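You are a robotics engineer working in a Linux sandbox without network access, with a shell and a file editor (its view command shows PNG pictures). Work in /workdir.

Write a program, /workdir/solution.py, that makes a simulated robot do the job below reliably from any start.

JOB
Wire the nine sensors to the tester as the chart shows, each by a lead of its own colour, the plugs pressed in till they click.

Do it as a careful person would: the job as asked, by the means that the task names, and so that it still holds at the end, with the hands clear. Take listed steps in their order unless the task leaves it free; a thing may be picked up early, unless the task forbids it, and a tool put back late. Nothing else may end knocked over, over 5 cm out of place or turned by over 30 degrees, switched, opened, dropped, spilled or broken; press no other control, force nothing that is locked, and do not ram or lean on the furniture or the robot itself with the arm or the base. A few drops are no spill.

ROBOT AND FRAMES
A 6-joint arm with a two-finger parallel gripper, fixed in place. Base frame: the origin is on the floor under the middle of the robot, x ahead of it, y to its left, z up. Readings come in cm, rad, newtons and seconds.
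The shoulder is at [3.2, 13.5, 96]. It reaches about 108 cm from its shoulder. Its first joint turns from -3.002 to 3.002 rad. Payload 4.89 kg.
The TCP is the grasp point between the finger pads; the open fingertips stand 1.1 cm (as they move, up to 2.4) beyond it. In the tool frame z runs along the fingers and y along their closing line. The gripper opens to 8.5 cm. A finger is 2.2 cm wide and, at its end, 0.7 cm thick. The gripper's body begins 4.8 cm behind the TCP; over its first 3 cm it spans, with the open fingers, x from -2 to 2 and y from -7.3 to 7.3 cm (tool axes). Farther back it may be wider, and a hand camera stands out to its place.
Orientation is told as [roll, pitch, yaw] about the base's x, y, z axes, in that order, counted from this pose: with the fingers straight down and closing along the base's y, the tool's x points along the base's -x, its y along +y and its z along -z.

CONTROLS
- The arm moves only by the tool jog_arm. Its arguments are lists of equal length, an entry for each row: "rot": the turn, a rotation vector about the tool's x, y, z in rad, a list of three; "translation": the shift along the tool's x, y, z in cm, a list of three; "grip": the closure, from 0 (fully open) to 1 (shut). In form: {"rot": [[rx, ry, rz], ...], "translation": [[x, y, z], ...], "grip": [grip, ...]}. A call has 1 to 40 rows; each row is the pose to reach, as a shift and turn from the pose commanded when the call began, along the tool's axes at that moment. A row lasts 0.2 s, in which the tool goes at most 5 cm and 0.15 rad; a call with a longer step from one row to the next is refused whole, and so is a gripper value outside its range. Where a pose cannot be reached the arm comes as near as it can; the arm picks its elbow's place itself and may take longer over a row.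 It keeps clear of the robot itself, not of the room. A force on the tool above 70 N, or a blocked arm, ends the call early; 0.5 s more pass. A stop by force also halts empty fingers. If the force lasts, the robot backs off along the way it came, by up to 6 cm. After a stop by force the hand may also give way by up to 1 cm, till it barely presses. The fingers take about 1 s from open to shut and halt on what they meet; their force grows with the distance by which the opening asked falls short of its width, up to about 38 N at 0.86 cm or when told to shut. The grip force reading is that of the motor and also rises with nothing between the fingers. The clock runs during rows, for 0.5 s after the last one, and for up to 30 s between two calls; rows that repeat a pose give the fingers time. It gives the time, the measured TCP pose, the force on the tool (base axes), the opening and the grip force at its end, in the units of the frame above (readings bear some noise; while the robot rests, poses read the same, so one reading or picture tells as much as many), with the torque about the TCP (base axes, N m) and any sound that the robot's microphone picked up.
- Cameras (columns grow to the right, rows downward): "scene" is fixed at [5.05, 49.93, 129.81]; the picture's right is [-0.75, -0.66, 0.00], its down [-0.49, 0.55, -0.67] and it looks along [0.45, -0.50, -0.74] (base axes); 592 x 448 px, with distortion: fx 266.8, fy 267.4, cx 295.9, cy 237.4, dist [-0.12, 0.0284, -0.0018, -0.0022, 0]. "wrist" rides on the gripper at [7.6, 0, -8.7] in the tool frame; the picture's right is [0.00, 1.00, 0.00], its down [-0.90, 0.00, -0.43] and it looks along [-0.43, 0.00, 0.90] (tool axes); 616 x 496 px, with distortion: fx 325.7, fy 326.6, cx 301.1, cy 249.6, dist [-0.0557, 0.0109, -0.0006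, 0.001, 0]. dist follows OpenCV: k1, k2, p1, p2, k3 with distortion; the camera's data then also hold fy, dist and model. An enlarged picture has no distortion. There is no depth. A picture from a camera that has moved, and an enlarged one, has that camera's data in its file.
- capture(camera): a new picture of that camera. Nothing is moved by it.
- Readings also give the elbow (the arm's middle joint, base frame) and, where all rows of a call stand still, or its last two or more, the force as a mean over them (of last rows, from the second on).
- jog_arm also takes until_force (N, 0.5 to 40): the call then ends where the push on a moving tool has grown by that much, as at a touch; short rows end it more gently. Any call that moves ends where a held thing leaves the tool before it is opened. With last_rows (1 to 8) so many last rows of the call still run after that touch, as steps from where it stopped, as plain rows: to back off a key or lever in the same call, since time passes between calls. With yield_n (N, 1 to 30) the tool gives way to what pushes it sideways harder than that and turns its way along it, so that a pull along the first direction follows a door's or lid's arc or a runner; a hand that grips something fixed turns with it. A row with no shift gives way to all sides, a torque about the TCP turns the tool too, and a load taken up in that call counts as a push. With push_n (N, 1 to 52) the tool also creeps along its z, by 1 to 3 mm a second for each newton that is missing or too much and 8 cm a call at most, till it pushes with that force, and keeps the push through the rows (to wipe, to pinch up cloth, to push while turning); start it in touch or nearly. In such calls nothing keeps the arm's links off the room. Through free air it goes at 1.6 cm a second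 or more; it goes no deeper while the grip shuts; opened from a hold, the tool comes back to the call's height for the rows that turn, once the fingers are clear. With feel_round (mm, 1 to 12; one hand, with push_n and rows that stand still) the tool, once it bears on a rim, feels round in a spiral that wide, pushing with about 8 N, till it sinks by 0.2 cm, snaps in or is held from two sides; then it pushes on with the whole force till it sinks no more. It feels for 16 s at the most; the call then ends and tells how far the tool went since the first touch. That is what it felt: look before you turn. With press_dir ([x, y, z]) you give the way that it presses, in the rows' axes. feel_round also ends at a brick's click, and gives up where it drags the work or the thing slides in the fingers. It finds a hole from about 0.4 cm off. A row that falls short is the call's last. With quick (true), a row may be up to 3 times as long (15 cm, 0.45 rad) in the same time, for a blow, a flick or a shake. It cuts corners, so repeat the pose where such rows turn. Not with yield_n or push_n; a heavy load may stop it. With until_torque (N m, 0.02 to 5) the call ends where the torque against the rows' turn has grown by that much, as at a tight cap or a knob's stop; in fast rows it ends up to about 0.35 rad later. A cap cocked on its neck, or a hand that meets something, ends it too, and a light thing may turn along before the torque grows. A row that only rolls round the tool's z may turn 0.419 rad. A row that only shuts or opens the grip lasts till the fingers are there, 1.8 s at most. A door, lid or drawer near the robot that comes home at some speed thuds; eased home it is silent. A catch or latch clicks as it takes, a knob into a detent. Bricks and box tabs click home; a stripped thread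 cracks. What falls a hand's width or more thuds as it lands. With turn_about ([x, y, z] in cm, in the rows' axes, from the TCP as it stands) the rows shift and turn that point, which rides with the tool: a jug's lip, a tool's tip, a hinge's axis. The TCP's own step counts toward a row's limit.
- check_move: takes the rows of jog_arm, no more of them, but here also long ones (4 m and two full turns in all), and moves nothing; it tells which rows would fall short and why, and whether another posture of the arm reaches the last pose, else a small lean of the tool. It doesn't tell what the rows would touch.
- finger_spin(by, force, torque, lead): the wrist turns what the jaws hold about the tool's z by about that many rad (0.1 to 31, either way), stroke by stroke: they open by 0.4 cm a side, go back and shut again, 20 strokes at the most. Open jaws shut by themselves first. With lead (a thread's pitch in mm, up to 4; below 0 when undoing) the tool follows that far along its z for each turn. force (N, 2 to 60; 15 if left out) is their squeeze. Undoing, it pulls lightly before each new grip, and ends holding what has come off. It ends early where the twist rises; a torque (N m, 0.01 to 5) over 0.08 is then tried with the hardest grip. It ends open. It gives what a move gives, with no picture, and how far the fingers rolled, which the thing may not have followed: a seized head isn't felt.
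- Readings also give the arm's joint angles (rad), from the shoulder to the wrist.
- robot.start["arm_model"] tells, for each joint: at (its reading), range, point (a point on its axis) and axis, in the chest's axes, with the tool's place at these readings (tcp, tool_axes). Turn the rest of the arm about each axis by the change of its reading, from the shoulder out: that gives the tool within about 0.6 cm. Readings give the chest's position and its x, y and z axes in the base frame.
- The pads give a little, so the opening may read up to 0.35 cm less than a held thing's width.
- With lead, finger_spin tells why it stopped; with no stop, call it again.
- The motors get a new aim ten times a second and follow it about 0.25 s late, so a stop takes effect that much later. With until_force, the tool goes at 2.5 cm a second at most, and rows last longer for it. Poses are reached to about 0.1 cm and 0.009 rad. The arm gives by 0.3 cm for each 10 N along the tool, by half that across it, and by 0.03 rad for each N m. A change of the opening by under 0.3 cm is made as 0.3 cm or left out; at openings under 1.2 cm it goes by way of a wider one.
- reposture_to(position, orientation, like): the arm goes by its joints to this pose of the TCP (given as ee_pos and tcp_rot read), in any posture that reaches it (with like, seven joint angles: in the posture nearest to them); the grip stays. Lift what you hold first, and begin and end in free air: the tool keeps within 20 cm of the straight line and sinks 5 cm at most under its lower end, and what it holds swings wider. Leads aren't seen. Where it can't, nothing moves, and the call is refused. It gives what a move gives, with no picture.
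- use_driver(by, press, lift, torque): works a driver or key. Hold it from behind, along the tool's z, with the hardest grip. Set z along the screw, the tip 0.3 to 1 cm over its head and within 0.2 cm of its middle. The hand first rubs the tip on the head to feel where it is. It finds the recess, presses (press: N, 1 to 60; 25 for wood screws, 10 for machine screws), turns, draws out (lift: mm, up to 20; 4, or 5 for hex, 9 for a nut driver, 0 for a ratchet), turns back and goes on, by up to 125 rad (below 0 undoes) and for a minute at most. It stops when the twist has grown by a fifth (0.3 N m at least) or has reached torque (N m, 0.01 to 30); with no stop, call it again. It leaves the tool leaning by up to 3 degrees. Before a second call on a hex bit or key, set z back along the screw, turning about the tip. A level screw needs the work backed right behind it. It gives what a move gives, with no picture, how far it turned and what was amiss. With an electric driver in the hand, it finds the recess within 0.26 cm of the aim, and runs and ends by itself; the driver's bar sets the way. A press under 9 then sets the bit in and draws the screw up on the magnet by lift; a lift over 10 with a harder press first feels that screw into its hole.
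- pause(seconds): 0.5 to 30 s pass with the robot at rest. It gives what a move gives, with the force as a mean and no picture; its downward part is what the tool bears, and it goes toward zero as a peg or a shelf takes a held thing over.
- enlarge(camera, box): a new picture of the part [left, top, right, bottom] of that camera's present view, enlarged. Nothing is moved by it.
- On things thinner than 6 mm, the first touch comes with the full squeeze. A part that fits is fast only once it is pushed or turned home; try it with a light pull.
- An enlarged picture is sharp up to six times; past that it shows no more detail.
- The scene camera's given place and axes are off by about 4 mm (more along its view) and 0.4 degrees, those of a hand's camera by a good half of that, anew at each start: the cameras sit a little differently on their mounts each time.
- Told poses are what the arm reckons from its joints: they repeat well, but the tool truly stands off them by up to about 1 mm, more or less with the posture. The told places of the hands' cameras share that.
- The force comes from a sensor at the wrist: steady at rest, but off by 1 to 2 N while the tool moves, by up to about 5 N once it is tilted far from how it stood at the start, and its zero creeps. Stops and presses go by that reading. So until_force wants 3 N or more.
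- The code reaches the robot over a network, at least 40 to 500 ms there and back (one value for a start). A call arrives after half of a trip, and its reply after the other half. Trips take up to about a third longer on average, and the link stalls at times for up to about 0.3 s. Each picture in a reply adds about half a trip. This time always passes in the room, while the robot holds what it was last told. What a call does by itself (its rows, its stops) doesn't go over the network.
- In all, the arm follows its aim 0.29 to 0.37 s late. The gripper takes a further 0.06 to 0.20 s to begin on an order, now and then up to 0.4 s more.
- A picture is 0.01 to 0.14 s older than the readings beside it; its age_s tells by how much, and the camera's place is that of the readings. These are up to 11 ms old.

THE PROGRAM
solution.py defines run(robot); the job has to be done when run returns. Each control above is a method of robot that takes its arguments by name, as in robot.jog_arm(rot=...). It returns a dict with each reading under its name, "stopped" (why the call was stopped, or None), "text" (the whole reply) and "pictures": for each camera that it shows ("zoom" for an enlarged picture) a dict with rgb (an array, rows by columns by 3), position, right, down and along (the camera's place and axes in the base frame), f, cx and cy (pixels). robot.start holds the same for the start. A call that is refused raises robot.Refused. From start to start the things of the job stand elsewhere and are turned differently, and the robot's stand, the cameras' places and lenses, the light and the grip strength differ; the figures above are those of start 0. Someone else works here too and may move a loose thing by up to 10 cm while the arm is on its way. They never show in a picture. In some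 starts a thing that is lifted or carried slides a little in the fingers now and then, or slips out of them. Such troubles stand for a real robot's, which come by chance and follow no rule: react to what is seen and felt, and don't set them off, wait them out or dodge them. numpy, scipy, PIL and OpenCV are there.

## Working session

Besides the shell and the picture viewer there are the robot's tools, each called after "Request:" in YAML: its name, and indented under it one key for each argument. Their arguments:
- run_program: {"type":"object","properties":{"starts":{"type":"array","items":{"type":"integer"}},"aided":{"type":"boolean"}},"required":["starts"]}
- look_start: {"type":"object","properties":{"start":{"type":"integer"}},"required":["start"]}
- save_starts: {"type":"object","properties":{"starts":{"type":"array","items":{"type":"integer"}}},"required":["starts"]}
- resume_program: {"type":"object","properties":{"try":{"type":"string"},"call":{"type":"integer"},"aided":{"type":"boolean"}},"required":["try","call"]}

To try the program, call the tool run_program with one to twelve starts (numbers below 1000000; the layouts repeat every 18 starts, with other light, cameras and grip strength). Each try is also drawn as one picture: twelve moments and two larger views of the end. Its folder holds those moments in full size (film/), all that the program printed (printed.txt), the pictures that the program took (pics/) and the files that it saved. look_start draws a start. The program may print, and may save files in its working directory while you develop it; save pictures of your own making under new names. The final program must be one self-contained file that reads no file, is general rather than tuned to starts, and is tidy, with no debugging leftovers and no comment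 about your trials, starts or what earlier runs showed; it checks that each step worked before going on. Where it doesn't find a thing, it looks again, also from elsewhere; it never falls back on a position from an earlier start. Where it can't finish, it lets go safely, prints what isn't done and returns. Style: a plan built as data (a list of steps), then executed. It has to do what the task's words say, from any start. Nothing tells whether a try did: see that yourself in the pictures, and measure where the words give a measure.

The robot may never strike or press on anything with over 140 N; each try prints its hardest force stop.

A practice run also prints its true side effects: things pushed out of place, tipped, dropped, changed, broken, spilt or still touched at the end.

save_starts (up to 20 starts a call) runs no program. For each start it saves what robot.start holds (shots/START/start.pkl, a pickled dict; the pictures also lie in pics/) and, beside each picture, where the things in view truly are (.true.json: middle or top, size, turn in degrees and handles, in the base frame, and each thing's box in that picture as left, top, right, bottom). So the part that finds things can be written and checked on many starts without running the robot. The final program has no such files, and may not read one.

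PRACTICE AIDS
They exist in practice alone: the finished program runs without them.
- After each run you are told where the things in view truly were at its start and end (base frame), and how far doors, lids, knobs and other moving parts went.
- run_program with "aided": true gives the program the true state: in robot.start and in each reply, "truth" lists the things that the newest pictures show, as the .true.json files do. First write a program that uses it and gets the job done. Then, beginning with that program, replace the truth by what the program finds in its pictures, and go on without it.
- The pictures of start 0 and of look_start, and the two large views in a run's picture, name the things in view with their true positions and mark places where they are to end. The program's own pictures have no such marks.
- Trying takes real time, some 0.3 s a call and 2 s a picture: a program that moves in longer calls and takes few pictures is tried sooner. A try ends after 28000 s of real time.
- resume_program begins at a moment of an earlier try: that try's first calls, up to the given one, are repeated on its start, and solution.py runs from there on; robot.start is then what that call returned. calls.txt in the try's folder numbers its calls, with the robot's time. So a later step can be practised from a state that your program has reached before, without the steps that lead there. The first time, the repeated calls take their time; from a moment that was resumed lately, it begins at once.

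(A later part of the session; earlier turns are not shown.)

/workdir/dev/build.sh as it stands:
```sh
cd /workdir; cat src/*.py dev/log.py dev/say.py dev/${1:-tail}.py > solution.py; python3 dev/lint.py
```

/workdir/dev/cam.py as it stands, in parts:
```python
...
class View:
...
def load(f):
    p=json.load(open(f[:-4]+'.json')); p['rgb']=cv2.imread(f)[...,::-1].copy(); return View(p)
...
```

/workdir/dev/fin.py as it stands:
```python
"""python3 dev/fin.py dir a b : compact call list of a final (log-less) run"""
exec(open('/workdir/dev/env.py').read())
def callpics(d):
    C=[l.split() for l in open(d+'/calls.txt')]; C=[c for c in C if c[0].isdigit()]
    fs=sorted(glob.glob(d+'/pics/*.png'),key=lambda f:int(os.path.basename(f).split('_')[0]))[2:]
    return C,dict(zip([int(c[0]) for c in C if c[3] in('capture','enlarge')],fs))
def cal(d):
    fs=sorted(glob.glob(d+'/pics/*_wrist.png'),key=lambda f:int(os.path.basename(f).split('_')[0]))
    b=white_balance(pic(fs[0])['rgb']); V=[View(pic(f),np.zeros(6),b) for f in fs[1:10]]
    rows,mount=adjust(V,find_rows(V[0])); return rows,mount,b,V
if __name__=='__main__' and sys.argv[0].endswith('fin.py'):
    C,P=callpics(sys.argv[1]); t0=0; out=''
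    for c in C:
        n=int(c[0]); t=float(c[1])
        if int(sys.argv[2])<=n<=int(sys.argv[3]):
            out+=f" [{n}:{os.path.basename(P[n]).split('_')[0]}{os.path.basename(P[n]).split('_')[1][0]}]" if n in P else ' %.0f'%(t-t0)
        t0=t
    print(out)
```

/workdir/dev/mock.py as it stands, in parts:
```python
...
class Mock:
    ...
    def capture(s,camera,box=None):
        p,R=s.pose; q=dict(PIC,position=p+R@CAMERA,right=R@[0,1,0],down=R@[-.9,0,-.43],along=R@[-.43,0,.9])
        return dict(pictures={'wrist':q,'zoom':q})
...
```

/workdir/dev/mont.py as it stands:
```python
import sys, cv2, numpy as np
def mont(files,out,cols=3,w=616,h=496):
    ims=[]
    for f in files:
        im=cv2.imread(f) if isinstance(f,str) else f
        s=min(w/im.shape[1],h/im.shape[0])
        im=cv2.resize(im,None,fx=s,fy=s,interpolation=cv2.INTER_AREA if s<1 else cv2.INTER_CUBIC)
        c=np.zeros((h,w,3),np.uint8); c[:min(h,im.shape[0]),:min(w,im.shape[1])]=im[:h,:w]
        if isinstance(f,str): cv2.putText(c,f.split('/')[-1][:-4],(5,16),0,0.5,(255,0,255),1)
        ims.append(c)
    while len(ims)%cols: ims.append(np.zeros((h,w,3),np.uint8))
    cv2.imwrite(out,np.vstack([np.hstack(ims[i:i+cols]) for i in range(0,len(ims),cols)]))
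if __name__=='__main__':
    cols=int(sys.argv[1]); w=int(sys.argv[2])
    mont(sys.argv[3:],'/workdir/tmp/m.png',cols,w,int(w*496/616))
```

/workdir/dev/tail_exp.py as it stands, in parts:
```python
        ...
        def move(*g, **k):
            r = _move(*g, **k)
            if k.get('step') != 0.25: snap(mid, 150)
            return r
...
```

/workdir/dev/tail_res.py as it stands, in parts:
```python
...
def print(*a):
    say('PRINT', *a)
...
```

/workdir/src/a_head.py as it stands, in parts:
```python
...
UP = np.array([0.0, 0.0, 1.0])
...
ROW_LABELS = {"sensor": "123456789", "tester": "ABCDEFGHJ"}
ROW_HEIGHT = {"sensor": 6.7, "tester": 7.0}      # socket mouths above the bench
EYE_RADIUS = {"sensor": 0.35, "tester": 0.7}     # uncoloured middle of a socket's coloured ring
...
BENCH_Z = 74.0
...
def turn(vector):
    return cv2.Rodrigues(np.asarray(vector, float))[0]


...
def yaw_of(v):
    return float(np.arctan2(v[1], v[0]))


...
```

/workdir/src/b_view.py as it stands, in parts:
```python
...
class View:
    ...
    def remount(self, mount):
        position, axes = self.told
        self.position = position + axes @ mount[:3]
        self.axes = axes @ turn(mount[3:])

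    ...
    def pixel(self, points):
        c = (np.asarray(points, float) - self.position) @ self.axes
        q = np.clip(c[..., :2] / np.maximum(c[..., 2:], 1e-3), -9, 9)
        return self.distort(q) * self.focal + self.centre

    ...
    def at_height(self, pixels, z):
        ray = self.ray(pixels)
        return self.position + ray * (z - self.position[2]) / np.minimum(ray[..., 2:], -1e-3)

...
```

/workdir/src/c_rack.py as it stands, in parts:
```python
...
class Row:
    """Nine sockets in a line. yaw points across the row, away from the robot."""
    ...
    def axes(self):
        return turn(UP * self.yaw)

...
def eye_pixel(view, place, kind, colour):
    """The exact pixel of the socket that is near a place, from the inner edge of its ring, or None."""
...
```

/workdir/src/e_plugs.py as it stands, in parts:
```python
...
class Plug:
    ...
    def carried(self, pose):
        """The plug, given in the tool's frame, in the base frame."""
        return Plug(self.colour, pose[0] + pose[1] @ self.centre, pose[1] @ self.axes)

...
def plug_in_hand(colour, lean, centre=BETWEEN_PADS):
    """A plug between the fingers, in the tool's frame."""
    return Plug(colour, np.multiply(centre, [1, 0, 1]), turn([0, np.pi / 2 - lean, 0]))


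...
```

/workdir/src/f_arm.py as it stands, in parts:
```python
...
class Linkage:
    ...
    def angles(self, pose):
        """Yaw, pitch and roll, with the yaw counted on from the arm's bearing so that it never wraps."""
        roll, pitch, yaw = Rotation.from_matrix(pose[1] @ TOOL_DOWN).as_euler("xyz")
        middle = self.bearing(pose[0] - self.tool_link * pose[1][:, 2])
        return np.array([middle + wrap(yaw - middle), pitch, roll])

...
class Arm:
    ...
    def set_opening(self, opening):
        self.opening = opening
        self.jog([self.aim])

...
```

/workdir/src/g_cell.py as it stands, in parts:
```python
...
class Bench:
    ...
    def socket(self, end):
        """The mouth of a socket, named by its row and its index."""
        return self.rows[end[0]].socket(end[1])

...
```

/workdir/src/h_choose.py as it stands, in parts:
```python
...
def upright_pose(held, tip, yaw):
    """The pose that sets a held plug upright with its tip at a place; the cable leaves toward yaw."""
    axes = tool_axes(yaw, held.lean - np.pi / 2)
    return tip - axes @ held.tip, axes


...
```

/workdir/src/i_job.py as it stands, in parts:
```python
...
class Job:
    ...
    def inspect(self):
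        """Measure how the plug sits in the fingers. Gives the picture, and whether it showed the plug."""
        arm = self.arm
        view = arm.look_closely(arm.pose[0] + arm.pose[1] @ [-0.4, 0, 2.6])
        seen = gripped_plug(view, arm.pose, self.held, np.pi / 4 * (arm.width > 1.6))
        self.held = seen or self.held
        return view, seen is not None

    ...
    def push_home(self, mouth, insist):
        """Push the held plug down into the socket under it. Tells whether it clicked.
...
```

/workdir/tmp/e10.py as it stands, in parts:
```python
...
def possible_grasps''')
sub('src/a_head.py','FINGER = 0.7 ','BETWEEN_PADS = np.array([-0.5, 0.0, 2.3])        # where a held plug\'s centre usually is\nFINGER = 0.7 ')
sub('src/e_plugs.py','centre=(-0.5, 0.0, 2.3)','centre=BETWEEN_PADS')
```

```bash
cd /workdir && cat > tmp/v5.py <<'E'
import sys
sys.argv=['x']
exec(open('/workdir/dev/env.py').read())
np.set_printoptions(precision=2,suppress=True,linewidth=200)
def adj(views,rows,sightings,sz,H,sm=0.3,sr=0.006):
    def unpack(x):
        return {kind: Row(x[6 + 4 * k:9 + 4 * k], x[9 + 4 * k]) for k, kind in enumerate(rows)}
    def misses(x):
        R=unpack(x)
        sockets = {kind: row.socket(np.arange(9)) for kind, row in R.items()}
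        out = [x[:3] / sm, x[3:6] / sr, [(R[k].middle[2]-H[k])/sz for k in R]]
        for view, seen in zip(views, sightings):
            view.remount(x[:6])
            if seen:
                out.append((view.pixel([sockets[k][i] for k, i, _ in seen]) - [p for _, _, p in seen]).ravel())
        return np.concatenate(out)
    start = np.concatenate([np.zeros(6)] + [[*row.middle, row.yaw] for row in rows.values()])
    fit = optimize.least_squares(misses, start, loss="soft_l1", x_scale="jac")
    return unpack(fit.x), fit.x[:6], np.sqrt(np.mean(misses(fit.x)[8:]**2))
for sz,H in ((99,dict(sensor=80.64,tester=81.04)),(0.02,dict(sensor=80.62,tester=80.99)),(0.005,dict(sensor=80.62,tester=80.99))):
    print(sz,H); T=[]
    for f in sorted(glob.glob('tmp/cal_2*.pkl')):
        r0,V,S,E=pickle.load(open(f,'rb'))
        rows,mount,rms=adj([View(v) for v in V],{k:Row(*r) for k,r in r0.items()},S,sz,H)
        O={'sensor':[],'tester':[]}
        for e,j,px in E:
            v=View(j,mount); so=rows[e[0]].socket(e[1]); yaw=yaw_of(v.axes[:,0])-np.pi/2; O[e[0]].append((v.at_height(px,so[2])-so)@turn(yaw*UP))
        t=np.r_[rows['sensor'].middle[2],rows['tester'].middle[2],mount[:3],np.degrees(mount[3:]),np.median(O['sensor'],0)[:2],np.median(O['tester'],0)[:2],rms]; T.append(t)
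        if sz in(99,0.005): print(f[-7:-4],t)
    print('mean',np.mean(T,0)); print('std ',np.std(T,0))
E
python3 tmp/v5.py
```

```text
99 {'sensor': 80.64, 'tester': 81.04}
200 [80.59 80.95 -0.22 -0.1   0.07  0.16 -0.25 -0.05  0.13  0.03  0.17  0.02  0.1 ]
201 [80.59 80.96  0.02  0.18 -0.08  0.1   0.06  0.23  0.06  0.03  0.07  0.06  0.29]
202 [80.67 81.04 -0.04  0.31  0.14  0.29  0.41  0.17 -0.03  0.02 -0.02  0.04  0.11]
203 [80.78 81.15  0.04 -0.    0.35 -0.15 -0.12 -0.07 -0.1   0.02 -0.09  0.06  0.16]
204 [80.69 81.06  0.23 -0.32  0.2  -0.11 -0.09 -0.24 -0.01  0.06 -0.    0.06  0.11]
205 [80.59 80.96 -0.02 -0.02  0.17 -0.31  0.08 -0.08  0.    0.03 -0.03 -0.01  0.14]
206 [80.63 80.98 -0.23  0.11 -0.06  0.17  0.06  0.12  0.06 -0.01  0.1  -0.01  0.18]
207 [80.68 81.06  0.02 -0.03 -0.3  -0.23  0.06 -0.08 -0.02  0.03 -0.05  0.03  0.15]
208 [80.66 81.04  0.09 -0.13  0.65 -0.27 -0.12  0.13 -0.    0.03 -0.05  0.03  0.11]
209 [80.68 81.04 -0.26 -0.02  0.17 -0.08  0.17 -0.17 -0.03  0.02 -0.09  0.01  0.16]
210 [80.62 80.96 -0.01 -0.06  0.13  0.06  0.02 -0.07  0.04  0.02  0.07 -0.    0.19]
211 [80.77 81.12 -0.    0.12  0.21 -0.25 -0.12  0.01 -0.06 -0.01 -0.05 -0.    0.13]
212 [80.64 81.   -0.29 -0.18  0.02 -0.05  0.12  0.14  0.06  0.01  0.06 -0.03  0.2 ]
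213 [80.66 81.04  0.16 -0.43  0.35  0.09  0.2  -0.13 -0.01 -0.01 -0.01 -0.03  0.17]
214 [80.62 80.98  0.03 -0.08  0.05 -0.05 -0.01  0.17 -0.02  0.   -0.02  0.01  0.18]
215 [80.63 81.01 -0.03 -0.02  0.09 -0.21  0.24 -0.18  0.06  0.04  0.03  0.04  0.12]
216 [80.64 81.   -0.03 -0.1   0.04 -0.03 -0.04  0.08  0.02  0.01  0.03  0.03  0.12]
217 [80.6  80.99 -0.11 -0.25  0.24 -0.05 -0.01  0.11  0.16  0.07  0.12  0.01  0.18]
218 [80.68 81.03 -0.1   0.05 -0.36 -0.22 -0.03  0.01  0.04  0.03  0.03  0.02  0.25]
219 [80.62 81.   -0.18  0.1  -0.1   0.08  0.15 -0.36  0.08  0.02  0.06  0.05  0.14]
220 [80.68 81.04  0.13 -0.08 -0.05  0.06 -0.   -0.07 -0.04  0.1  -0.09  0.12  0.13]
221 [80.48 80.82 -0.15 -0.04  0.44 -0.15 -0.03  0.17  0.21  0.02  0.28  0.01  0.19]
222 [80.59 80.95 -0.11 -0.23  0.04  0.13 -0.24 -0.05  0.02  0.05  0.04  0.06  0.16]
223 [80.63 81.   -0.   -0.13  0.22  0.03 -0.1  -0.13  0.13  0.04  0.09 -0.    0.12]
mean [80.64 81.01 -0.04 -0.06  0.11 -0.04  0.02 -0.01  0.03  0.03  0.03  0.02  0.16]
std  [0.06 0.06 0.13 0.16 0.22 0.16 0.15 0.15 0.07 0.02 0.09 0.03 0.05]
0.02 {'sensor': 80.62, 'tester': 80.99}
mean [80.62 80.99 -0.04 -0.06  0.12 -0.03  0.02 -0.01  0.06  0.03  0.04  0.02  0.17]
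std  [0.   0.   0.13 0.16 0.22 0.15 0.15 0.15 0.04 0.02 0.05 0.03 0.05]
0.005 {'sensor': 80.62, 'tester': 80.99}
200 [80.62 80.99 -0.22 -0.1   0.04  0.14 -0.26 -0.04  0.1   0.02  0.1   0.02  0.11]
201 [80.62 80.99  0.02  0.19 -0.1   0.08  0.06  0.23  0.02  0.03  0.03  0.06  0.29]
202 [80.62 80.99 -0.04  0.3   0.18  0.31  0.41  0.17  0.02  0.02  0.05  0.04  0.12]
203 [80.62 80.99  0.04 -0.02  0.47 -0.07 -0.13 -0.06  0.08  0.01  0.12  0.06  0.24]
204 [80.62 80.99  0.23 -0.33  0.26 -0.09 -0.09 -0.24  0.06  0.06  0.08  0.05  0.13]
205 [80.62 80.99 -0.02 -0.01  0.14 -0.32  0.08 -0.08 -0.03  0.03 -0.08 -0.01  0.14]
206 [80.62 80.99 -0.23  0.11 -0.06  0.17  0.06  0.12  0.08 -0.01  0.07 -0.02  0.19]
207 [80.62 80.99  0.02 -0.03 -0.25 -0.2   0.06 -0.08  0.04  0.03  0.04  0.04  0.17]
208 [80.62 80.99  0.09 -0.14  0.69 -0.25 -0.12  0.13  0.04  0.03  0.02  0.03  0.12]
209 [80.62 80.99 -0.26 -0.03  0.21 -0.06  0.17 -0.18  0.04  0.02 -0.03  0.01  0.18]
210 [80.62 80.99 -0.01 -0.06  0.12  0.05  0.02 -0.07  0.05  0.02  0.02 -0.    0.19]
211 [80.62 80.99 -0.    0.09  0.31 -0.18 -0.11  0.    0.12 -0.01  0.06  0.01  0.21]
212 [80.62 80.99 -0.29 -0.19  0.03 -0.04  0.12  0.14  0.08  0.01  0.07 -0.03  0.2 ]
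213 [80.62 80.99  0.16 -0.44  0.39  0.11  0.2  -0.13  0.04 -0.01  0.06 -0.04  0.17]
214 [80.62 80.99  0.03 -0.08  0.04 -0.06 -0.01  0.17 -0.02  0.   -0.05  0.01  0.18]
215 [80.62 80.99 -0.03 -0.02  0.1  -0.2   0.24 -0.18  0.07  0.04  0.05  0.04  0.12]
216 [80.62 80.99 -0.03 -0.11  0.05 -0.02 -0.04  0.08  0.04  0.02  0.05  0.03  0.12]
217 [80.62 80.99 -0.11 -0.25  0.24 -0.04 -0.01  0.11  0.14  0.07  0.13  0.01  0.18]
218 [80.62 80.99 -0.1   0.04 -0.32 -0.2  -0.03  0.01  0.1   0.03  0.09  0.02  0.26]
219 [80.62 80.99 -0.18  0.1  -0.1   0.09  0.15 -0.36  0.07  0.02  0.08  0.05  0.14]
220 [80.62 80.99  0.13 -0.09 -0.01  0.08 -0.   -0.07  0.02  0.1  -0.04  0.11  0.14]
221 [80.62 80.99 -0.15 -0.02  0.32 -0.22 -0.02  0.16  0.07  0.03  0.03  0.    0.27]
222 [80.62 80.99 -0.11 -0.22  0.01  0.11 -0.24 -0.05 -0.02  0.05 -0.03  0.06  0.17]
223 [80.62 80.99 -0.   -0.14  0.23  0.03 -0.1  -0.13  0.14  0.04  0.1  -0.    0.12]
mean [80.62 80.99 -0.04 -0.06  0.12 -0.03  0.02 -0.01  0.06  0.03  0.04  0.02  0.17]
std  [0.   0.   0.13 0.16 0.22 0.15 0.15 0.15 0.04 0.02 0.05 0.03 0.05]
```

```bash
cd /workdir && for d in keep/048_*; do echo -n "$d: "; grep -h "DEPTH" $d/say.txt | awk '{printf "%s ", $5}'; echo; done; grep -h -B6 "firm" keep/048_start54/say.txt | head -30
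```

```text
keep/048_start54: 
keep/048_start55: 
keep/048_start57: 
keep/048_start58: 
keep/048_start59: 
keep/048_start60: 
keep/048_start62: 
keep/048_start63: 
keep/048_start65: 
keep/048_start66: 
keep/048_start67: 
keep/048_start69: 
  21    64   130 pick 60.0 0.0 0.05 [-14.29   1.79  -5.95] [-0.36  0.93  0.  ]
  25    71   137   held (array([-0.46, -0.04,  2.44]), 59.0) 1.0 0.99
  30    94   178   held (array([-0.55, -0.01,  2.46]), 58.7) 0.99 1.0
  32   101   191   held (array([-0.53,  0.02,  2.48]), 58.8) 0.98 0.98
  34   105   196   push 0.3 [-0.03  0.06 -0.49] [-0.1 -1.7  0.6] False
  35   108   200   push 0.3 [ 0.    0.01 -1.02] [-9.3 -1.5 23.4] True
  36   109   202   firm [ 0.    0.01 -1.02] [-9.3 -1.3 23.4]
--
  53   147   238   held (array([-0.27,  0.  ,  2.55]), 49.7) 0.99 0.99
  53   147   238   yaw 105.25 cost 0.65
  57   165   271   held (array([-0.32,  0.08,  2.58]), 49.4) 1.0 0.99
  59   172   282   held (array([-0.31,  0.04,  2.57]), 49.3) 1.0 1.0
  61   176   288   push 0.3 [ 0.02 -0.03 -0.41] [ 0.   0.5 -0.9] False
  62   179   292   push 0.3 [ 0.01  0.   -0.98] [-1.7  4.5 26.3] True
  63   180   293   firm [ 0.01 -0.01 -0.97] [-3.1  2.9 23.8]
--
  74   207   314 pick 55.0 0.82 0.12 [-9.78 16.58 -5.94] [-0.42 -0.91  0.  ]
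  78   213   320   held (array([-0.39,  0.02,  2.52]), 54.4) 0.99 0.99
  83   236   360   held (array([-0.45,  0.04,  2.54]), 54.2) 1.0 1.0
  85   243   373   held (array([-0.39,  0.07,  2.54]), 54.1) 0.99 0.99
  87   248   378   push 0.3 [ 0.    0.02 -0.64] [ 0.   0.9 -1.4] False
  88   250   382   push 0.3 [ 0.01  0.03 -1.08] [-5.5  8.7 24.2] True
  89   251   383   firm [ 0.01  0.04 -1.08] [-5.2  5.3 23.6]
--
 106   289   416   held (array([-0.35, -0.  ,  2.5 ]), 51.9) 1.0 1.0
 106   289   416   yaw -108.22 cost 0.26
 110   308   450   held (array([-0.35,  0.02,  2.54]), 51.7) 0.99 1.0
 112   315   461   held (array([-0.36,  0.03,  2.51]), 51.6) 0.99 0.98
 114   319   466   push 0.3 [ 0.02  0.01 -0.44] [-0.3 -2.5  0.7] False
 115   322   470   push 0.3 [ 0.03  0.01 -0.98] [-3.7 -1.2 25.3] True
```

```bash
cd /workdir && python3 - <<'E'
import re,glob
import sys
sys.argv=['x']
exec(open('/workdir/dev/fin.py').read())
say=lambda *a:None
for d in sorted(glob.glob('keep/048_*')):
    v=[-float(re.findall(r'-?\d+\.?\d*(?:e-?\d+)?',l.split('firm')[1])[2]) for l in open(d+'/say.txt') if 'firm' in l]
    try:
        rows,mount,b,V=cal(d); z=rows['sensor'].middle[2]
    except Exception as e: z=0
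    print(d[-2:],round(z,2),'med',round(np.median(v),2),' '.join('%.2f'%x for x in v))
E
```

```text
54 80.66 med 1.01 1.02 0.97 1.08 0.98 1.03 0.97 1.03 1.02 1.00 0.97 1.05 1.01 1.01 0.99 1.02 0.95 1.09 0.97
55 80.67 med 1.01 1.00 1.01 1.01 1.35 0.99 1.02 1.02 1.04 1.04 1.01 1.02 0.94 1.00 1.01 1.01 1.00 0.98 0.99
57 80.63 med 0.99 1.01 0.96 1.04 0.94 1.03 0.97 1.04 0.93 1.02 0.91 1.04 0.97 1.02 0.95 1.03 0.96 1.07 0.97
58 80.66 med 1.01 0.99 1.00 1.05 1.03 1.10 0.99 1.01 0.98 1.03 1.01 1.01 1.03 1.01 1.01 1.05 1.02 1.01 1.01
59 80.65 med 0.99 1.00 1.00 1.03 0.98 1.04 0.99 0.98 0.97 0.97 0.99 1.01 1.00 0.99 1.02 1.03 0.93 0.97
60 80.67 med 0.98 1.02 0.96 0.99 0.97 1.00 0.98 0.98 0.95 1.03 1.00 0.98 0.97 1.05 0.98 1.01 0.99 1.04 0.95
62 80.65 med 1.0 1.06 0.96 1.05 0.97 1.02 0.94 1.09 0.97 1.06 1.04 0.98 0.85 1.00 1.02 0.98 1.02 0.97 1.07 0.97
63 80.58 med 0.98 0.97 0.94 1.00 0.97 0.98 0.94 1.03 0.99 1.03 0.98 0.93 1.01 1.11 1.02 0.93 0.93 0.97
65 80.61 med 0.97 0.96 0.97 1.01 0.97 1.00 0.92 0.97 0.96 0.97 0.96 0.96 0.98 0.97 1.09 0.95 0.97 0.96 0.99
66 80.64 med 1.02 1.03 0.99 1.06 0.97 1.03 0.95 1.06 0.97 1.08 0.96 1.03 0.99 1.06 0.98 1.07 0.93 1.24 1.01
67 80.68 med 1.02 1.04 0.96 1.06 1.01 1.05 0.95 1.04 1.02 1.08 0.99 1.03 1.01 1.04 1.00 1.06 0.99 1.03 0.98
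69 80.59 med 1.03 1.03 1.09 1.20 1.01 1.01 1.03 1.03 1.07 0.97 1.04 1.01 1.05 1.01 1.06 1.00 1.04 1.04 1.05 1.02
```

```bash
cd /workdir && python3 - <<'E'
from tmp.ed import *
sub('src/a_head.py','ROW_HEIGHT = {"sensor": 6.7, "tester": 7.0}      #','ROW_HEIGHT = {"sensor": 6.64, "tester": 7.02}    #')
sub('src/c_rack.py','''        return {kind: Row(x[6 + 4 * k:9 + 4 * k], x[9 + 4 * k]) for k, kind in enumerate(rows)}
''','''        return {kind: Row(np.array([*place, BENCH_Z + ROW_HEIGHT[kind]]), yaw)
                for kind, (*place, yaw) in zip(rows, x[6:].reshape(-1, 3))}
''')
sub('src/c_rack.py','[[*row.middle, row.yaw] for row in rows.values()]','[[*row.middle[:2], row.yaw] for row in rows.values()]')
E
grep -n "ROW_HEIGHT" src/*.py; cat tmp/post_060_start223.txt; echo; cat runs/060_start223/printed.txt; ls runs/060_start223/film; cat tmp/fq.py tmp/fp.py; python3 dev/fin.py runs/060_start223 300 400
```

```text
src/a_head.py:26:ROW_HEIGHT = {"sensor": 6.64, "tester": 7.02}    # socket mouths above the bench
src/c_rack.py:57:        places = view.at_height(np.reshape([p for p, _ in dots], (-1, 2)), BENCH_Z + ROW_HEIGHT[kind])
src/c_rack.py:104:        return {kind: Row(np.array([*place, BENCH_Z + ROW_HEIGHT[kind]]), yaw)
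060_start223 8@32 E@59 2@85 D@114 7@140 C@167 5@192 F@218 3@244 G@280 9@332 H@367 1@685 B@740 4@767 4@772 A@832 <842 6:0.17 7:0.30 C:0.15 H:0.18 J:inf> 7@869 7@872 H@892 H@895 <977 6:inf 7:0.38 C:0.16 J:inf> 7@1012 7@1015 C@1028 C@1031 <1071 6:inf J:inf> <1095 6:inf D:inf E:inf F:inf G:inf J:inf> <1133 6:inf J:inf>
Another attempt at 9-H: the plug is not where it was.
Another attempt at 6-J: the hand cannot get at the plug.
Another attempt at 6-J: the plug is not where it was.
Another attempt at 6-J: the plug is not where it was.
Another attempt at 6-J: the plug is not where it was.
Another attempt at 6-J: the hand cannot get at the plug.
Another attempt at 6-J: the hand cannot get at the plug.
Another attempt at 6-J: the hand cannot get at the plug.
Another attempt at 6-J: the hand is caught.
Wiring 6-J: no lead of that colour can be got at.
Another attempt at 1-B: the plug is not where it was.
Another attempt at 1-B: the plug is not where it was.
Another attempt at 4-A: the plug sits badly in the fingers.
Another attempt at 6-J: the plug is not where it was.
Another attempt at 6-J: the plug is not where it was.
Wiring 6-J: no lead of that colour can be got at.
Wiring 6-J: no lead of that colour can be got at.
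Wiring 6-J: no lead of that colour can be got at.
Not wired or not fully home: 6-J.
00_0s.png
01_72s.png
02_145s.png
03_238s.png
04_379s.png
05_587s.png
06_924s.png
07_1144s.png
08_1414s.png
09_1745s.png
10_2272s.png
11_2770s.png
"""python3 tmp/fq.py cols w dir:n,n,n dir:n..  (nearest picture at or before n; suffix w = wrist, crop of the upper 60%)"""
import sys
A=sys.argv[1:]; sys.argv=['x']
exec(open('/workdir/dev/fin.py').read())
ims=[]
for a in A[2:]:
    d,ns=a.split(':'); d=(glob.glob('keep/*_start'+d)+glob.glob('runs/*_start'+d))[0] if '/' not in d else d
    C,P=callpics(d)
    for n in ns.split(','):
        w=n.endswith('w'); n=max(m for m in P if m<=int(n.rstrip('w')) and (not w or 'wrist' in P[m]))
        im=cv2.imread(P[n]); im=cv2.resize(im[:330,100:510] if w else im,(616,496),interpolation=cv2.INTER_CUBIC if w else cv2.INTER_AREA); cv2.putText(im,f"{d.split('start')[1]}:{n}",(8,480),0,1,(255,0,255),2); ims.append(im)
mont(ims,'/workdir/tmp/m.png',int(A[0]),int(A[1]),int(int(A[1])*.8))
"""python3 tmp/fp.py dir cols w n1 n2 ..: montage of pictures by call number of a log-less run"""
import sys
A=sys.argv[1:]; sys.argv=['x']
exec(open('/workdir/dev/fin.py').read())
C,P=callpics(A[0]); ims=[]
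for n in A[3:]:
    im=cv2.imread(P[int(n)]); im=cv2.resize(im,(616,496),interpolation=cv2.INTER_AREA); cv2.putText(im,n,(8,30),0,1,(255,0,255),2); ims.append(im)
mont(ims,'/workdir/tmp/m.png',int(A[1]),int(A[2]),int(int(A[2])*.8))
 [300:347w] 10 3 [303:350z] 2 1 2 6 7 [309:357z] 2 3 2 4 2 2 6 7 3 [319:367z] 2 2 2 [323:372z] 9 9 9 2 5 [329:378z] 5 5 [332:381z] 4 2 3 1 2 2 3 6 5 [342:392w] 3 [344:394w] 5 [346:396w] 4 3 [349:399z] 2 2 2 [353:403z] 3 2 1 2 1 2 [360:411z] 3 4 4 10 [365:416z] 9 [367:418z] 3 2 3 1 1 1 2 1 2 3 6 2 [380:432w] 3 [382:434w] 4 [384:436w] 2 [386:438w] 3 [388:440w] 3 [390:442w] 2 [392:444w] 4 [394:446w] 3 [396:448w] 3 [398:450w] 3 [400:452w]
```

```bash
cd /workdir && python3 dev/fin.py runs/060_start223 225 300; python3 tmp/fp.py runs/060_start223 3 560 300 303 309 319 323 329 342 344 346
```

```text
 3 6 2 [228:270w] 3 [230:272w] 7 3 [233:276z] 2 2 2 [237:280z] 9 6 8 5 [242:286z] 6 [244:288z] 1 2 3 1 1 2 3 6 4 [254:298w] 3 [256:300w] 4 [258:303w] 2 3 [261:306z] 1 [263:308z] 2 2 2 [267:312z] 4 2 1 2 2 [273:318z] 2 5 4 13 [278:324z] 6 [280:326z] 3 2 3 1 1 1 2 6 4 [290:336w] 3 [292:338w] 8 3 [295:342z] 2 2 6 7 [300:347w]
```

View /workdir/tmp/m.png

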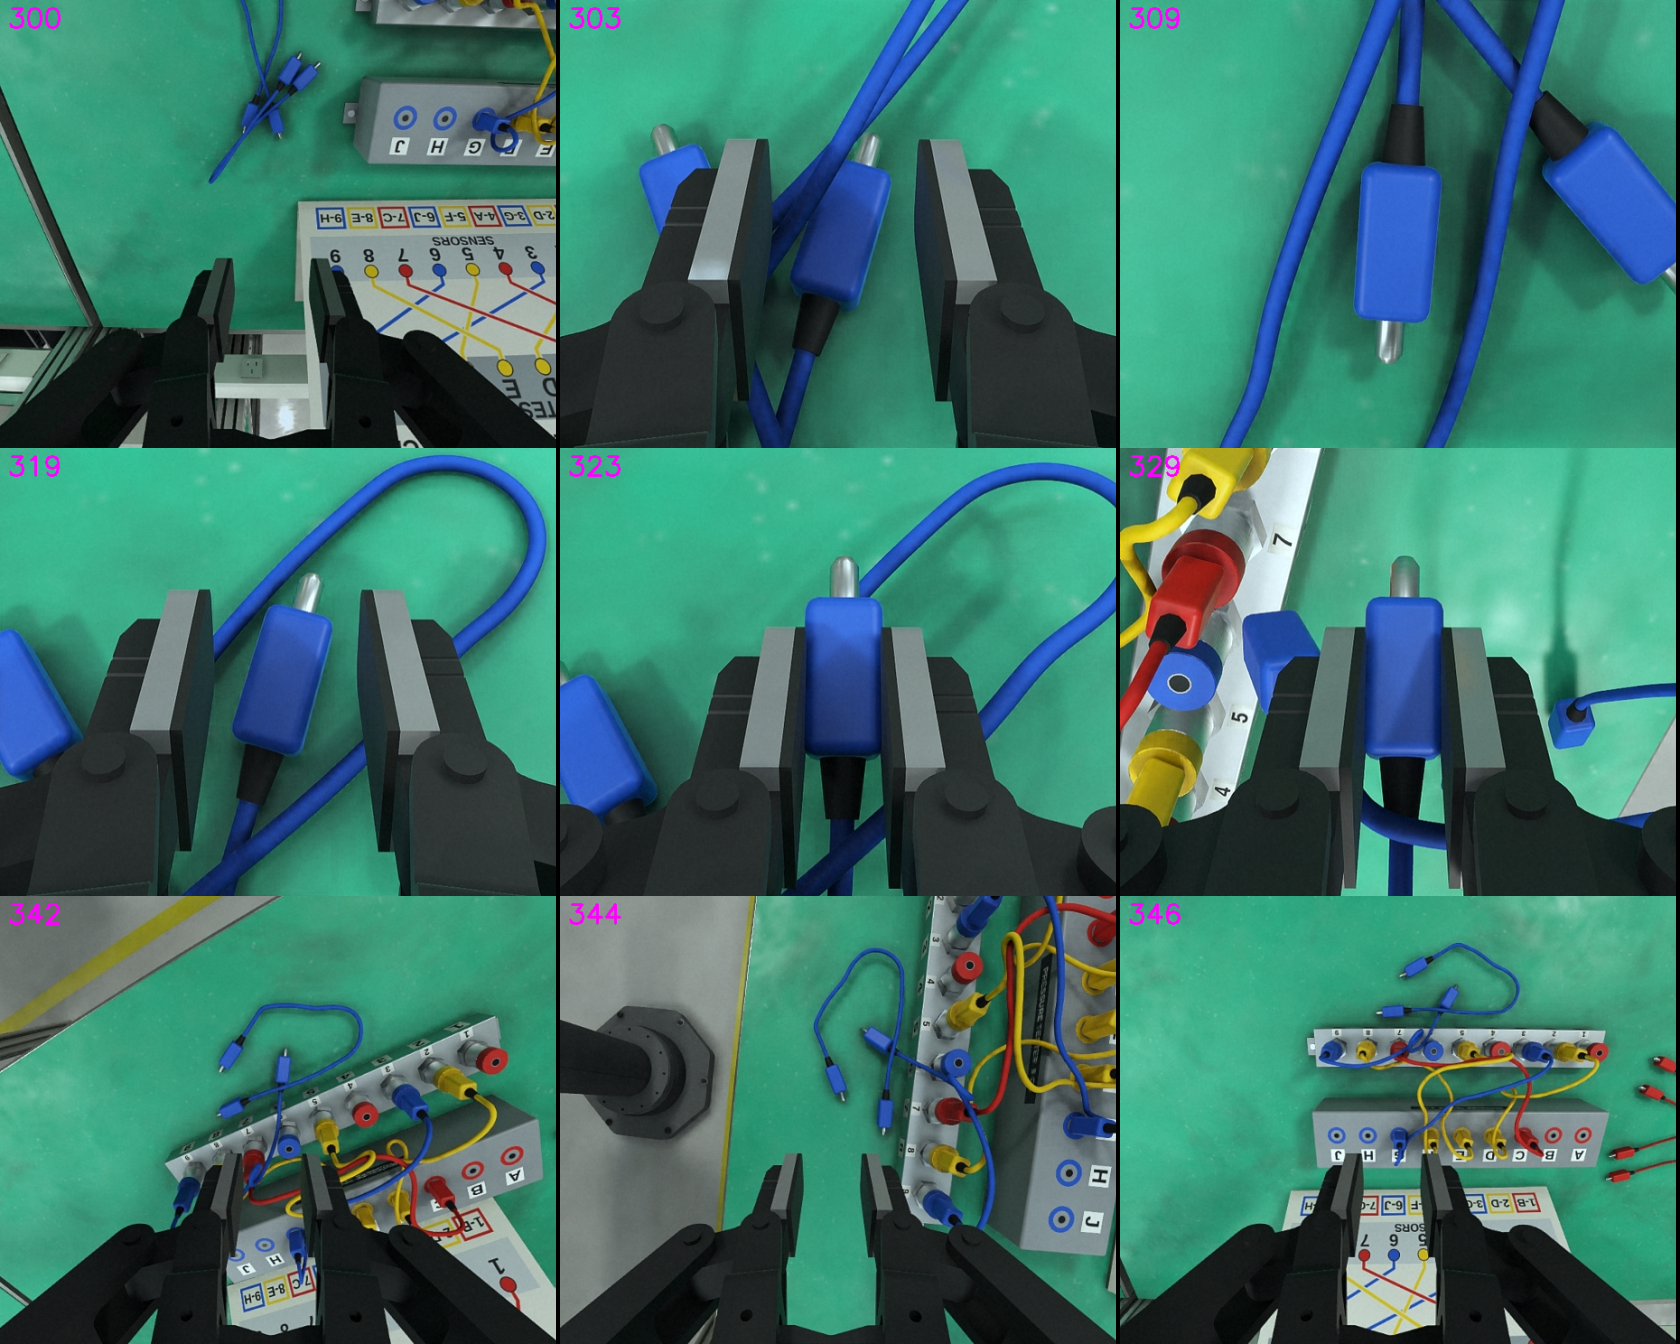

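```bash
cd /workdir && python3 dev/fin.py runs/060_start221 600 740;  python3 tmp/fq.py 4 420 221:607,672,675,688,691,728,772,788
```

```text
 [600:658w] 2 [602:660w] 17 7 1 3 [607:665z] 3 1 1 2 6 6 7 1 2 6 2 7 1 2 6 2 7 1 2 6 2 7 1 2 6 2 7 1 2 6 2 7 1 2 6 2 7 1 2 6 2 7 1 2 6 2 7 1 2 6 2 7 1 2 6 2 7 1 2 6 6 7 2 3 [672:733z] 4 2 1 2 6 7 7 1 3 21 8 5 [685:746z] 10 1 [688:750z] 1 2 2 2 1 2 2 6 6 [698:760w] 3 [700:762w] 2 [702:764w] 2 [704:766w] 2 [706:768w] 2 [708:770w] 3 [710:772w] 5 [712:774w] 3 [714:776w] 2 [716:778w] 2 3 [719:781z] 2 2 2 [723:785z] 6 12 [726:788z] 6 [728:790z] 1 2 2 1 1 2 2 6 4 [738:801w] 2 [740:803w]
```

View /workdir/tmp/m.png

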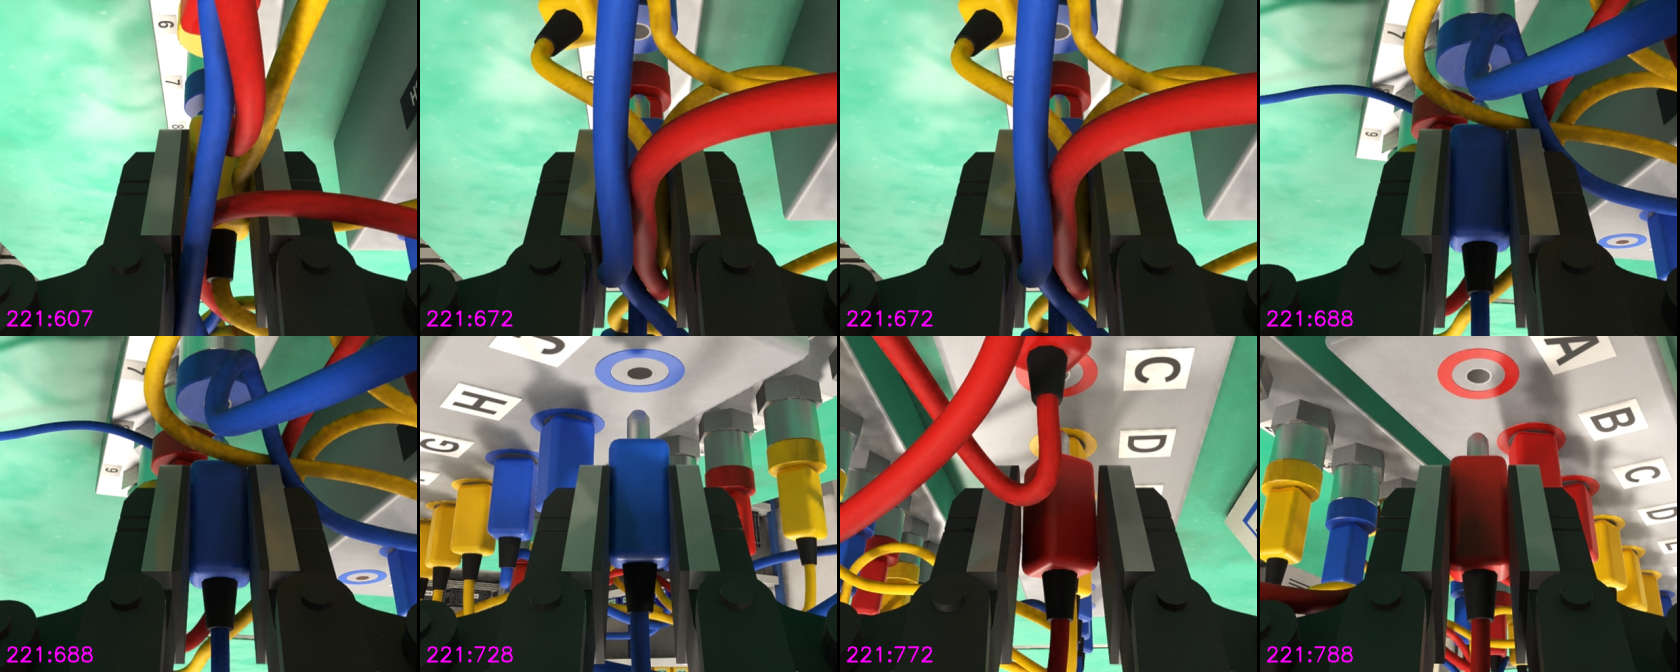

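```bash
cd /workdir && cat tmp/v1.py; python3 tmp/v1.py runs/060_start221 580 6; cp tmp/m.png tmp/m1.png; python3 tmp/v1.py runs/060_start223 842 7; python3 - <<'E'
import cv2,numpy as np
a,b=cv2.imread('/workdir/tmp/m1.png'),cv2.imread('/workdir/tmp/m.png'); print(a.shape,b.shape)
cv2.imwrite('/workdir/tmp/m.png',np.vstack([a,b]))
E
python3 dev/fin.py runs/060_start221 540 556;python3 dev/fin.py runs/060_start223 137 152
```

```text
"""python3 tmp/v1.py dir firstcall label"""
import sys
A=sys.argv[1:]; sys.argv=['x']
exec(open('/workdir/dev/fin.py').read())
say=lambda *a:None
ims=[]
for d,n0,lab in zip(A[::3],A[1::3],A[2::3]):
    rows,mount,b,V=cal(d); C,P=callpics(d); ns=[n for n in sorted(P) if n>=int(n0)][:12]
    e=('sensor',int(lab)-1) if lab.isdigit() else ('tester','ABCDEFGHJ'.index(lab))
    s=seated_plug(ROW_COLOURS[e[0]][e[1]],rows[e[0]].socket(e[1])); views=[View(pic(P[n]),mount,b) for n in ns]
    ok=[v for v in views if stands(v,s)]; fits=[]
    for rise, roll in itertools.product((0, 0.35), (0, 0.5, -0.5)):
        start = replace(s, centre=s.centre + rise * UP).rolled(roll)
        fits.append(fit_plug(ok, start, UPRIGHT_SLACK, (0.15, 0.15, 0.1, 0.06))); print(rise,roll,fits[-1][0].centre-s.centre,round(fits[-1][1],2))
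    best=max(fits,key=lambda f:f[1]-0.2*(f[0].centre[2]-s.centre[2]))[0]
    for n,v in zip(ns,views):
        if v in ok:
            c=v.pixel(s.centre+0.4*UP); k=6; M=np.array([[k,0,160-k*c[0]],[0,k,160-k*c[1]]]); im=cv2.warpAffine(bgr(v),M,(320,320),flags=cv2.INTER_CUBIC)
            pts,_=outline(v,best,('body','boot'))
            for q in v.pixel(best.centre+pts@best.axes.T): cv2.circle(im,ip(M@[*q,1]),1,(255,255,255),-1)
            cv2.putText(im,f'{n} {lab}',(4,20),0,.6,(255,0,255),2); ims.append(im)
mont(ims,'/workdir/tmp/m.png',5,320,320)
0 0 [-0.1  -0.13  0.26] 0.43
0 0.5 [-0.02 -0.1   0.29] 0.5
0 -0.5 [-0.02 -0.09  0.3 ] 0.5
0.35 0 [-0.07 -0.11  0.32] 0.39
0.35 0.5 [-0.01 -0.09  0.31] 0.49
0.35 -0.5 [-0.01 -0.09  0.31] 0.51
0 0 [-0.09 -0.01  0.3 ] 0.67
0 0.5 [-0.09 -0.02  0.3 ] 0.67
0 -0.5 [-0.1  -0.01  0.26] 0.56
0.35 0 [-0.07 -0.03  0.3 ] 0.67
0.35 0.5 [-0.08 -0.03  0.3 ] 0.66
0.35 -0.5 [-0.07 -0.03  0.3 ] 0.58
(640, 1600, 3) (640, 1600, 3)
 5 [541:597z] 6 [543:599z] 2 2 2 2 1 2 2 6 6 [553:609w] 3 [555:612w] 2
 5 [138:171z] 6 [140:173z] 3 2 3 1 1 3 3 6 5 [150:184w] 3 [152:187w]
```

View /workdir/tmp/m.png

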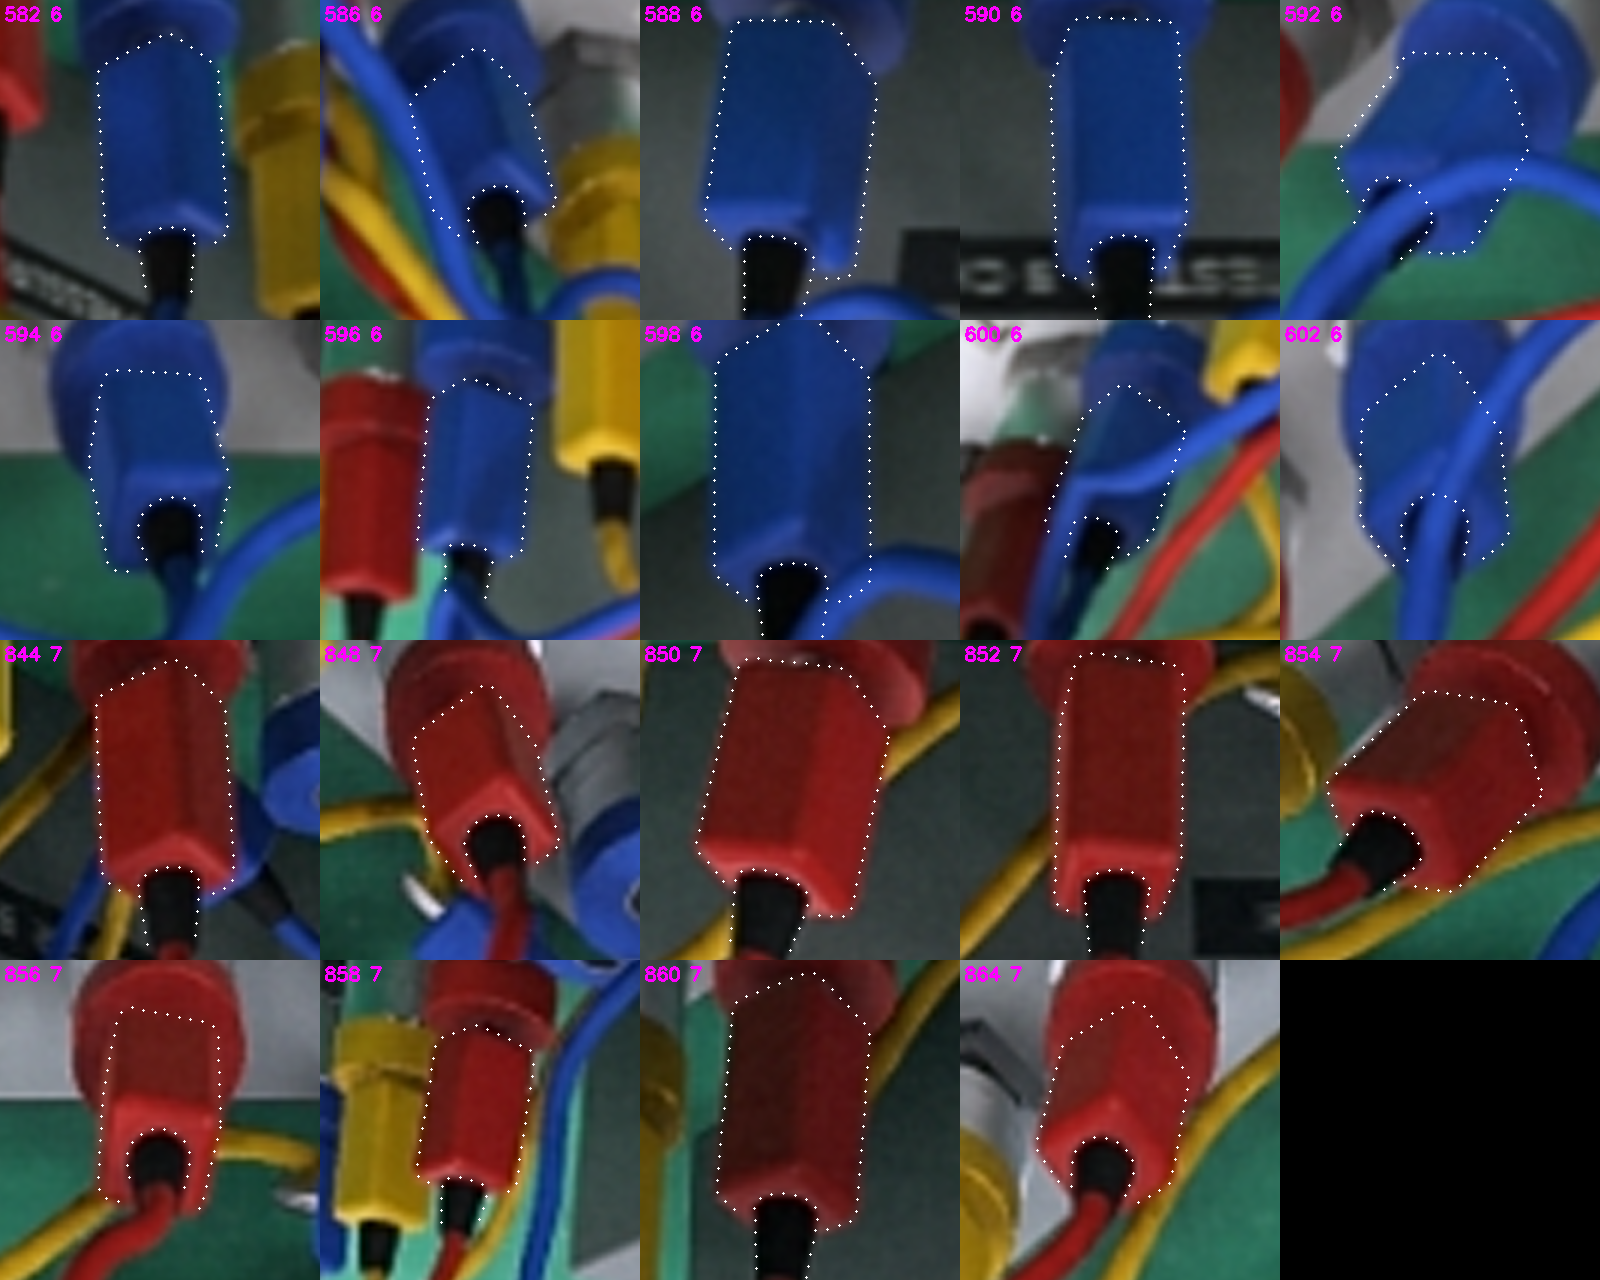

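```bash
cd /workdir && cat dev/tail_hook.py; cat > dev/hookcases.txt <<'E'
[('060_start223', 140, {('sensor', 7): 0.0, ('tester', 4): 0.0, ('sensor', 1): 0.0, ('tester', 3): 0.0})]
E
cat > tmp/body14.py <<'E'
def tr(job,end):
    a=job.arm; o=a.robot.capture(camera='wrist'); s=job.bench.socket(end)
    say('TRUTH',[np.array(x['centre'])-s for x in o['truth'] if 'plug' in x['name'] and np.linalg.norm(np.array(x['centre'])-s-1.4*UP)<4], 'believed', job.held and job.held.carried(a.pose).centre-s)
def body(job):
    arm,bench=job.arm,job.bench
    job.held=plug_in_hand('red',1.0); job.inspect(); view,_=job.inspect(); end=('sensor',6); socket=bench.socket(end)
    yaw=arm.linkage.angles(arm.aim)[0]; frame=turn(yaw*UP); say('yaw',np.degrees(yaw),arm.width,arm.reading['finger_force']); tr(job,end)
    off=(view.at_height(eye_pixel(view,socket,'sensor','red'),socket[2])-socket)@frame; say('off',off,frame@off)
    mouth=socket+frame@[0.14,0.04,0]
    arm.move(upright_pose(job.held, mouth + 0.5 * UP, yaw), until_force=10); tr(job,end)
    job.push_home(mouth,False); tr(job,end)
    say("  DEPTH", job.held and (socket - job.held.carried(arm.pose).tip)[2], arm.force)
    job.inspect()
    say("  DEPTH", job.held and (socket - job.held.carried(arm.pose).tip)[2])
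    arm.set_opening(2.6); job.held=None; tr(job,end)
E
python3 dev/mkhook.py tmp/body14.py
```

```text
_print = print
def print(*a):
    say('PRINT', *a)
def st(tag):
    a=_J[0].arm; say(tag,a.pose[0],np.degrees(a.reading['tcp_rot']).round(),a.force,a.reading['moment'],a.width,a.reading.get('heard') or '',(a.reading['stopped'] or '')[11:17])
def both(size=90):
    a=_J[0].arm; a.look(); snap(a.pose[0]-4*a.pose[1][:,2],size)
```

Request:
resume_program:
  try: "060_start223"
  call: 140
  aided: true

```text
start 223: the program ran to its end; ended at 393 s after 14 calls; force stops 0; side effects: pt lead4 is still touched; picture: runs/065_start223/film.png
truly, at the start (base frame, cm): red lead middle [58.6, 30.0, 74.3]; red plug middle [58.7, 20.6, 74.7], turned -78.0 degrees; red plug middle [62.6, 21.5, 74.7], turned -42.0 degrees; yellow lead middle [69.7, 37.4, 74.3]; yellow plug middle [66.9, 28.4, 74.7], turned -97.0 degrees; yellow plug middle [70.9, 28.0, 74.7], turned -60.0 degrees; blue lead middle [57.1, -21.3, 74.3]; blue plug middle [59.2, -12.1, 74.7], turned -23.0 degrees; blue plug middle [62.8, -13.7, 74.7], turned 9.0 degrees; red lead middle [82.9, 42.7, 74.3]; red plug middle [77.6, 34.6, 74.7], turned 64.0 degrees; red plug middle [81.8, 33.6, 74.7], turned -137.0 degrees; yellow lead middle [63.6, -6.1, 74.3]; yellow plug middle [63.8, 3.4, 74.7], turned -81.0 degrees; yellow plug middle [67.5, 1.8, 74.7], turned -69.0 degrees; blue lead middle [81.6, -35.1, 74.7]
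truly, at the end (base frame, cm): red lead middle [68.7, 2.6, 81.5]; red plug middle [75.5, -4.1, 82.1], turned -89.0 degrees; red plug middle [63.8, 14.7, 75.0], turned 117.0 degrees; yellow lead middle [81.1, 10.5, 83.8]; yellow plug middle [75.5, 16.0, 82.0], turned -105.0 degrees; yellow plug middle [86.0, 8.0, 82.4], turned 173.0 degrees; blue lead middle [57.1, -21.3, 74.3]; blue plug middle [59.2, -12.1, 74.7], turned -74.0 degrees; blue plug middle [62.8, -13.7, 74.7], turned -52.0 degrees; yellow lead middle [81.0, -1.2, 82.7]; yellow plug middle [86.0, 4.0, 82.4], turned -19.0 degrees; yellow plug middle [75.6, -8.0, 82.0], turned 74.0 degrees; blue lead middle [81.6, -35.1, 74.7]; blue plug middle [78.3, -26.2, 74.9], turned -80.0 degrees; blue plug middle [81.6, -25.8, 74.7], turned -78.0 degrees; yellow lead middle [74.9, -29.6, 74.5]
```

```bash
cd /workdir && cut -c1-220 runs/065_start223/say.txt
```

```text
   2   372     7   held (array([-0.64,  0.02,  2.49]), 59.3) 0.92 0.76
   3   372    15   held (array([-0.64,  0.02,  2.49]), 59.3) 0.93 0.92
   3   372    15 yaw 90.01 1.4 34.9
   4   372    22 TRUTH [array([-0.04, -0.14,  3.66]), array([-0.04, -3.94,  1.36])] believed [-0.07 -0.07  3.63]
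   4   372    22 off [nan nan nan] [nan nan nan]
   6   380    26 TRUTH [array([-0.04,  0.06,  2.96]), array([-0.04, -3.94,  1.36])] believed [0.01 0.17 2.94]
   7   383    32   push 0.3 [ 0.01 -0.04 -0.58] [-0.6  0.2 -0.5] False
   8   385    37   push 0.3 [ 0.01 -0.02 -1.01] [-2.9  2.7 25.5] True
   9   386    40   firm [ 0.03 -0.01 -1.  ] [-3.4  2.2 23.1]
  11   388    43 TRUTH [array([-0.04, -0.04,  1.46])] believed [-0.07  0.07  1.4 ]
  11   388    43   DEPTH 1.0 [ 0.9 -1.   1. ]
  12   388    47   held None 0.85 0.64
  12   388    47   DEPTH 1.0
  14   392    54 TRUTH [array([-0.04, -0.04,  1.46]), array([ 0.06, -3.94,  1.36])] believed None
```

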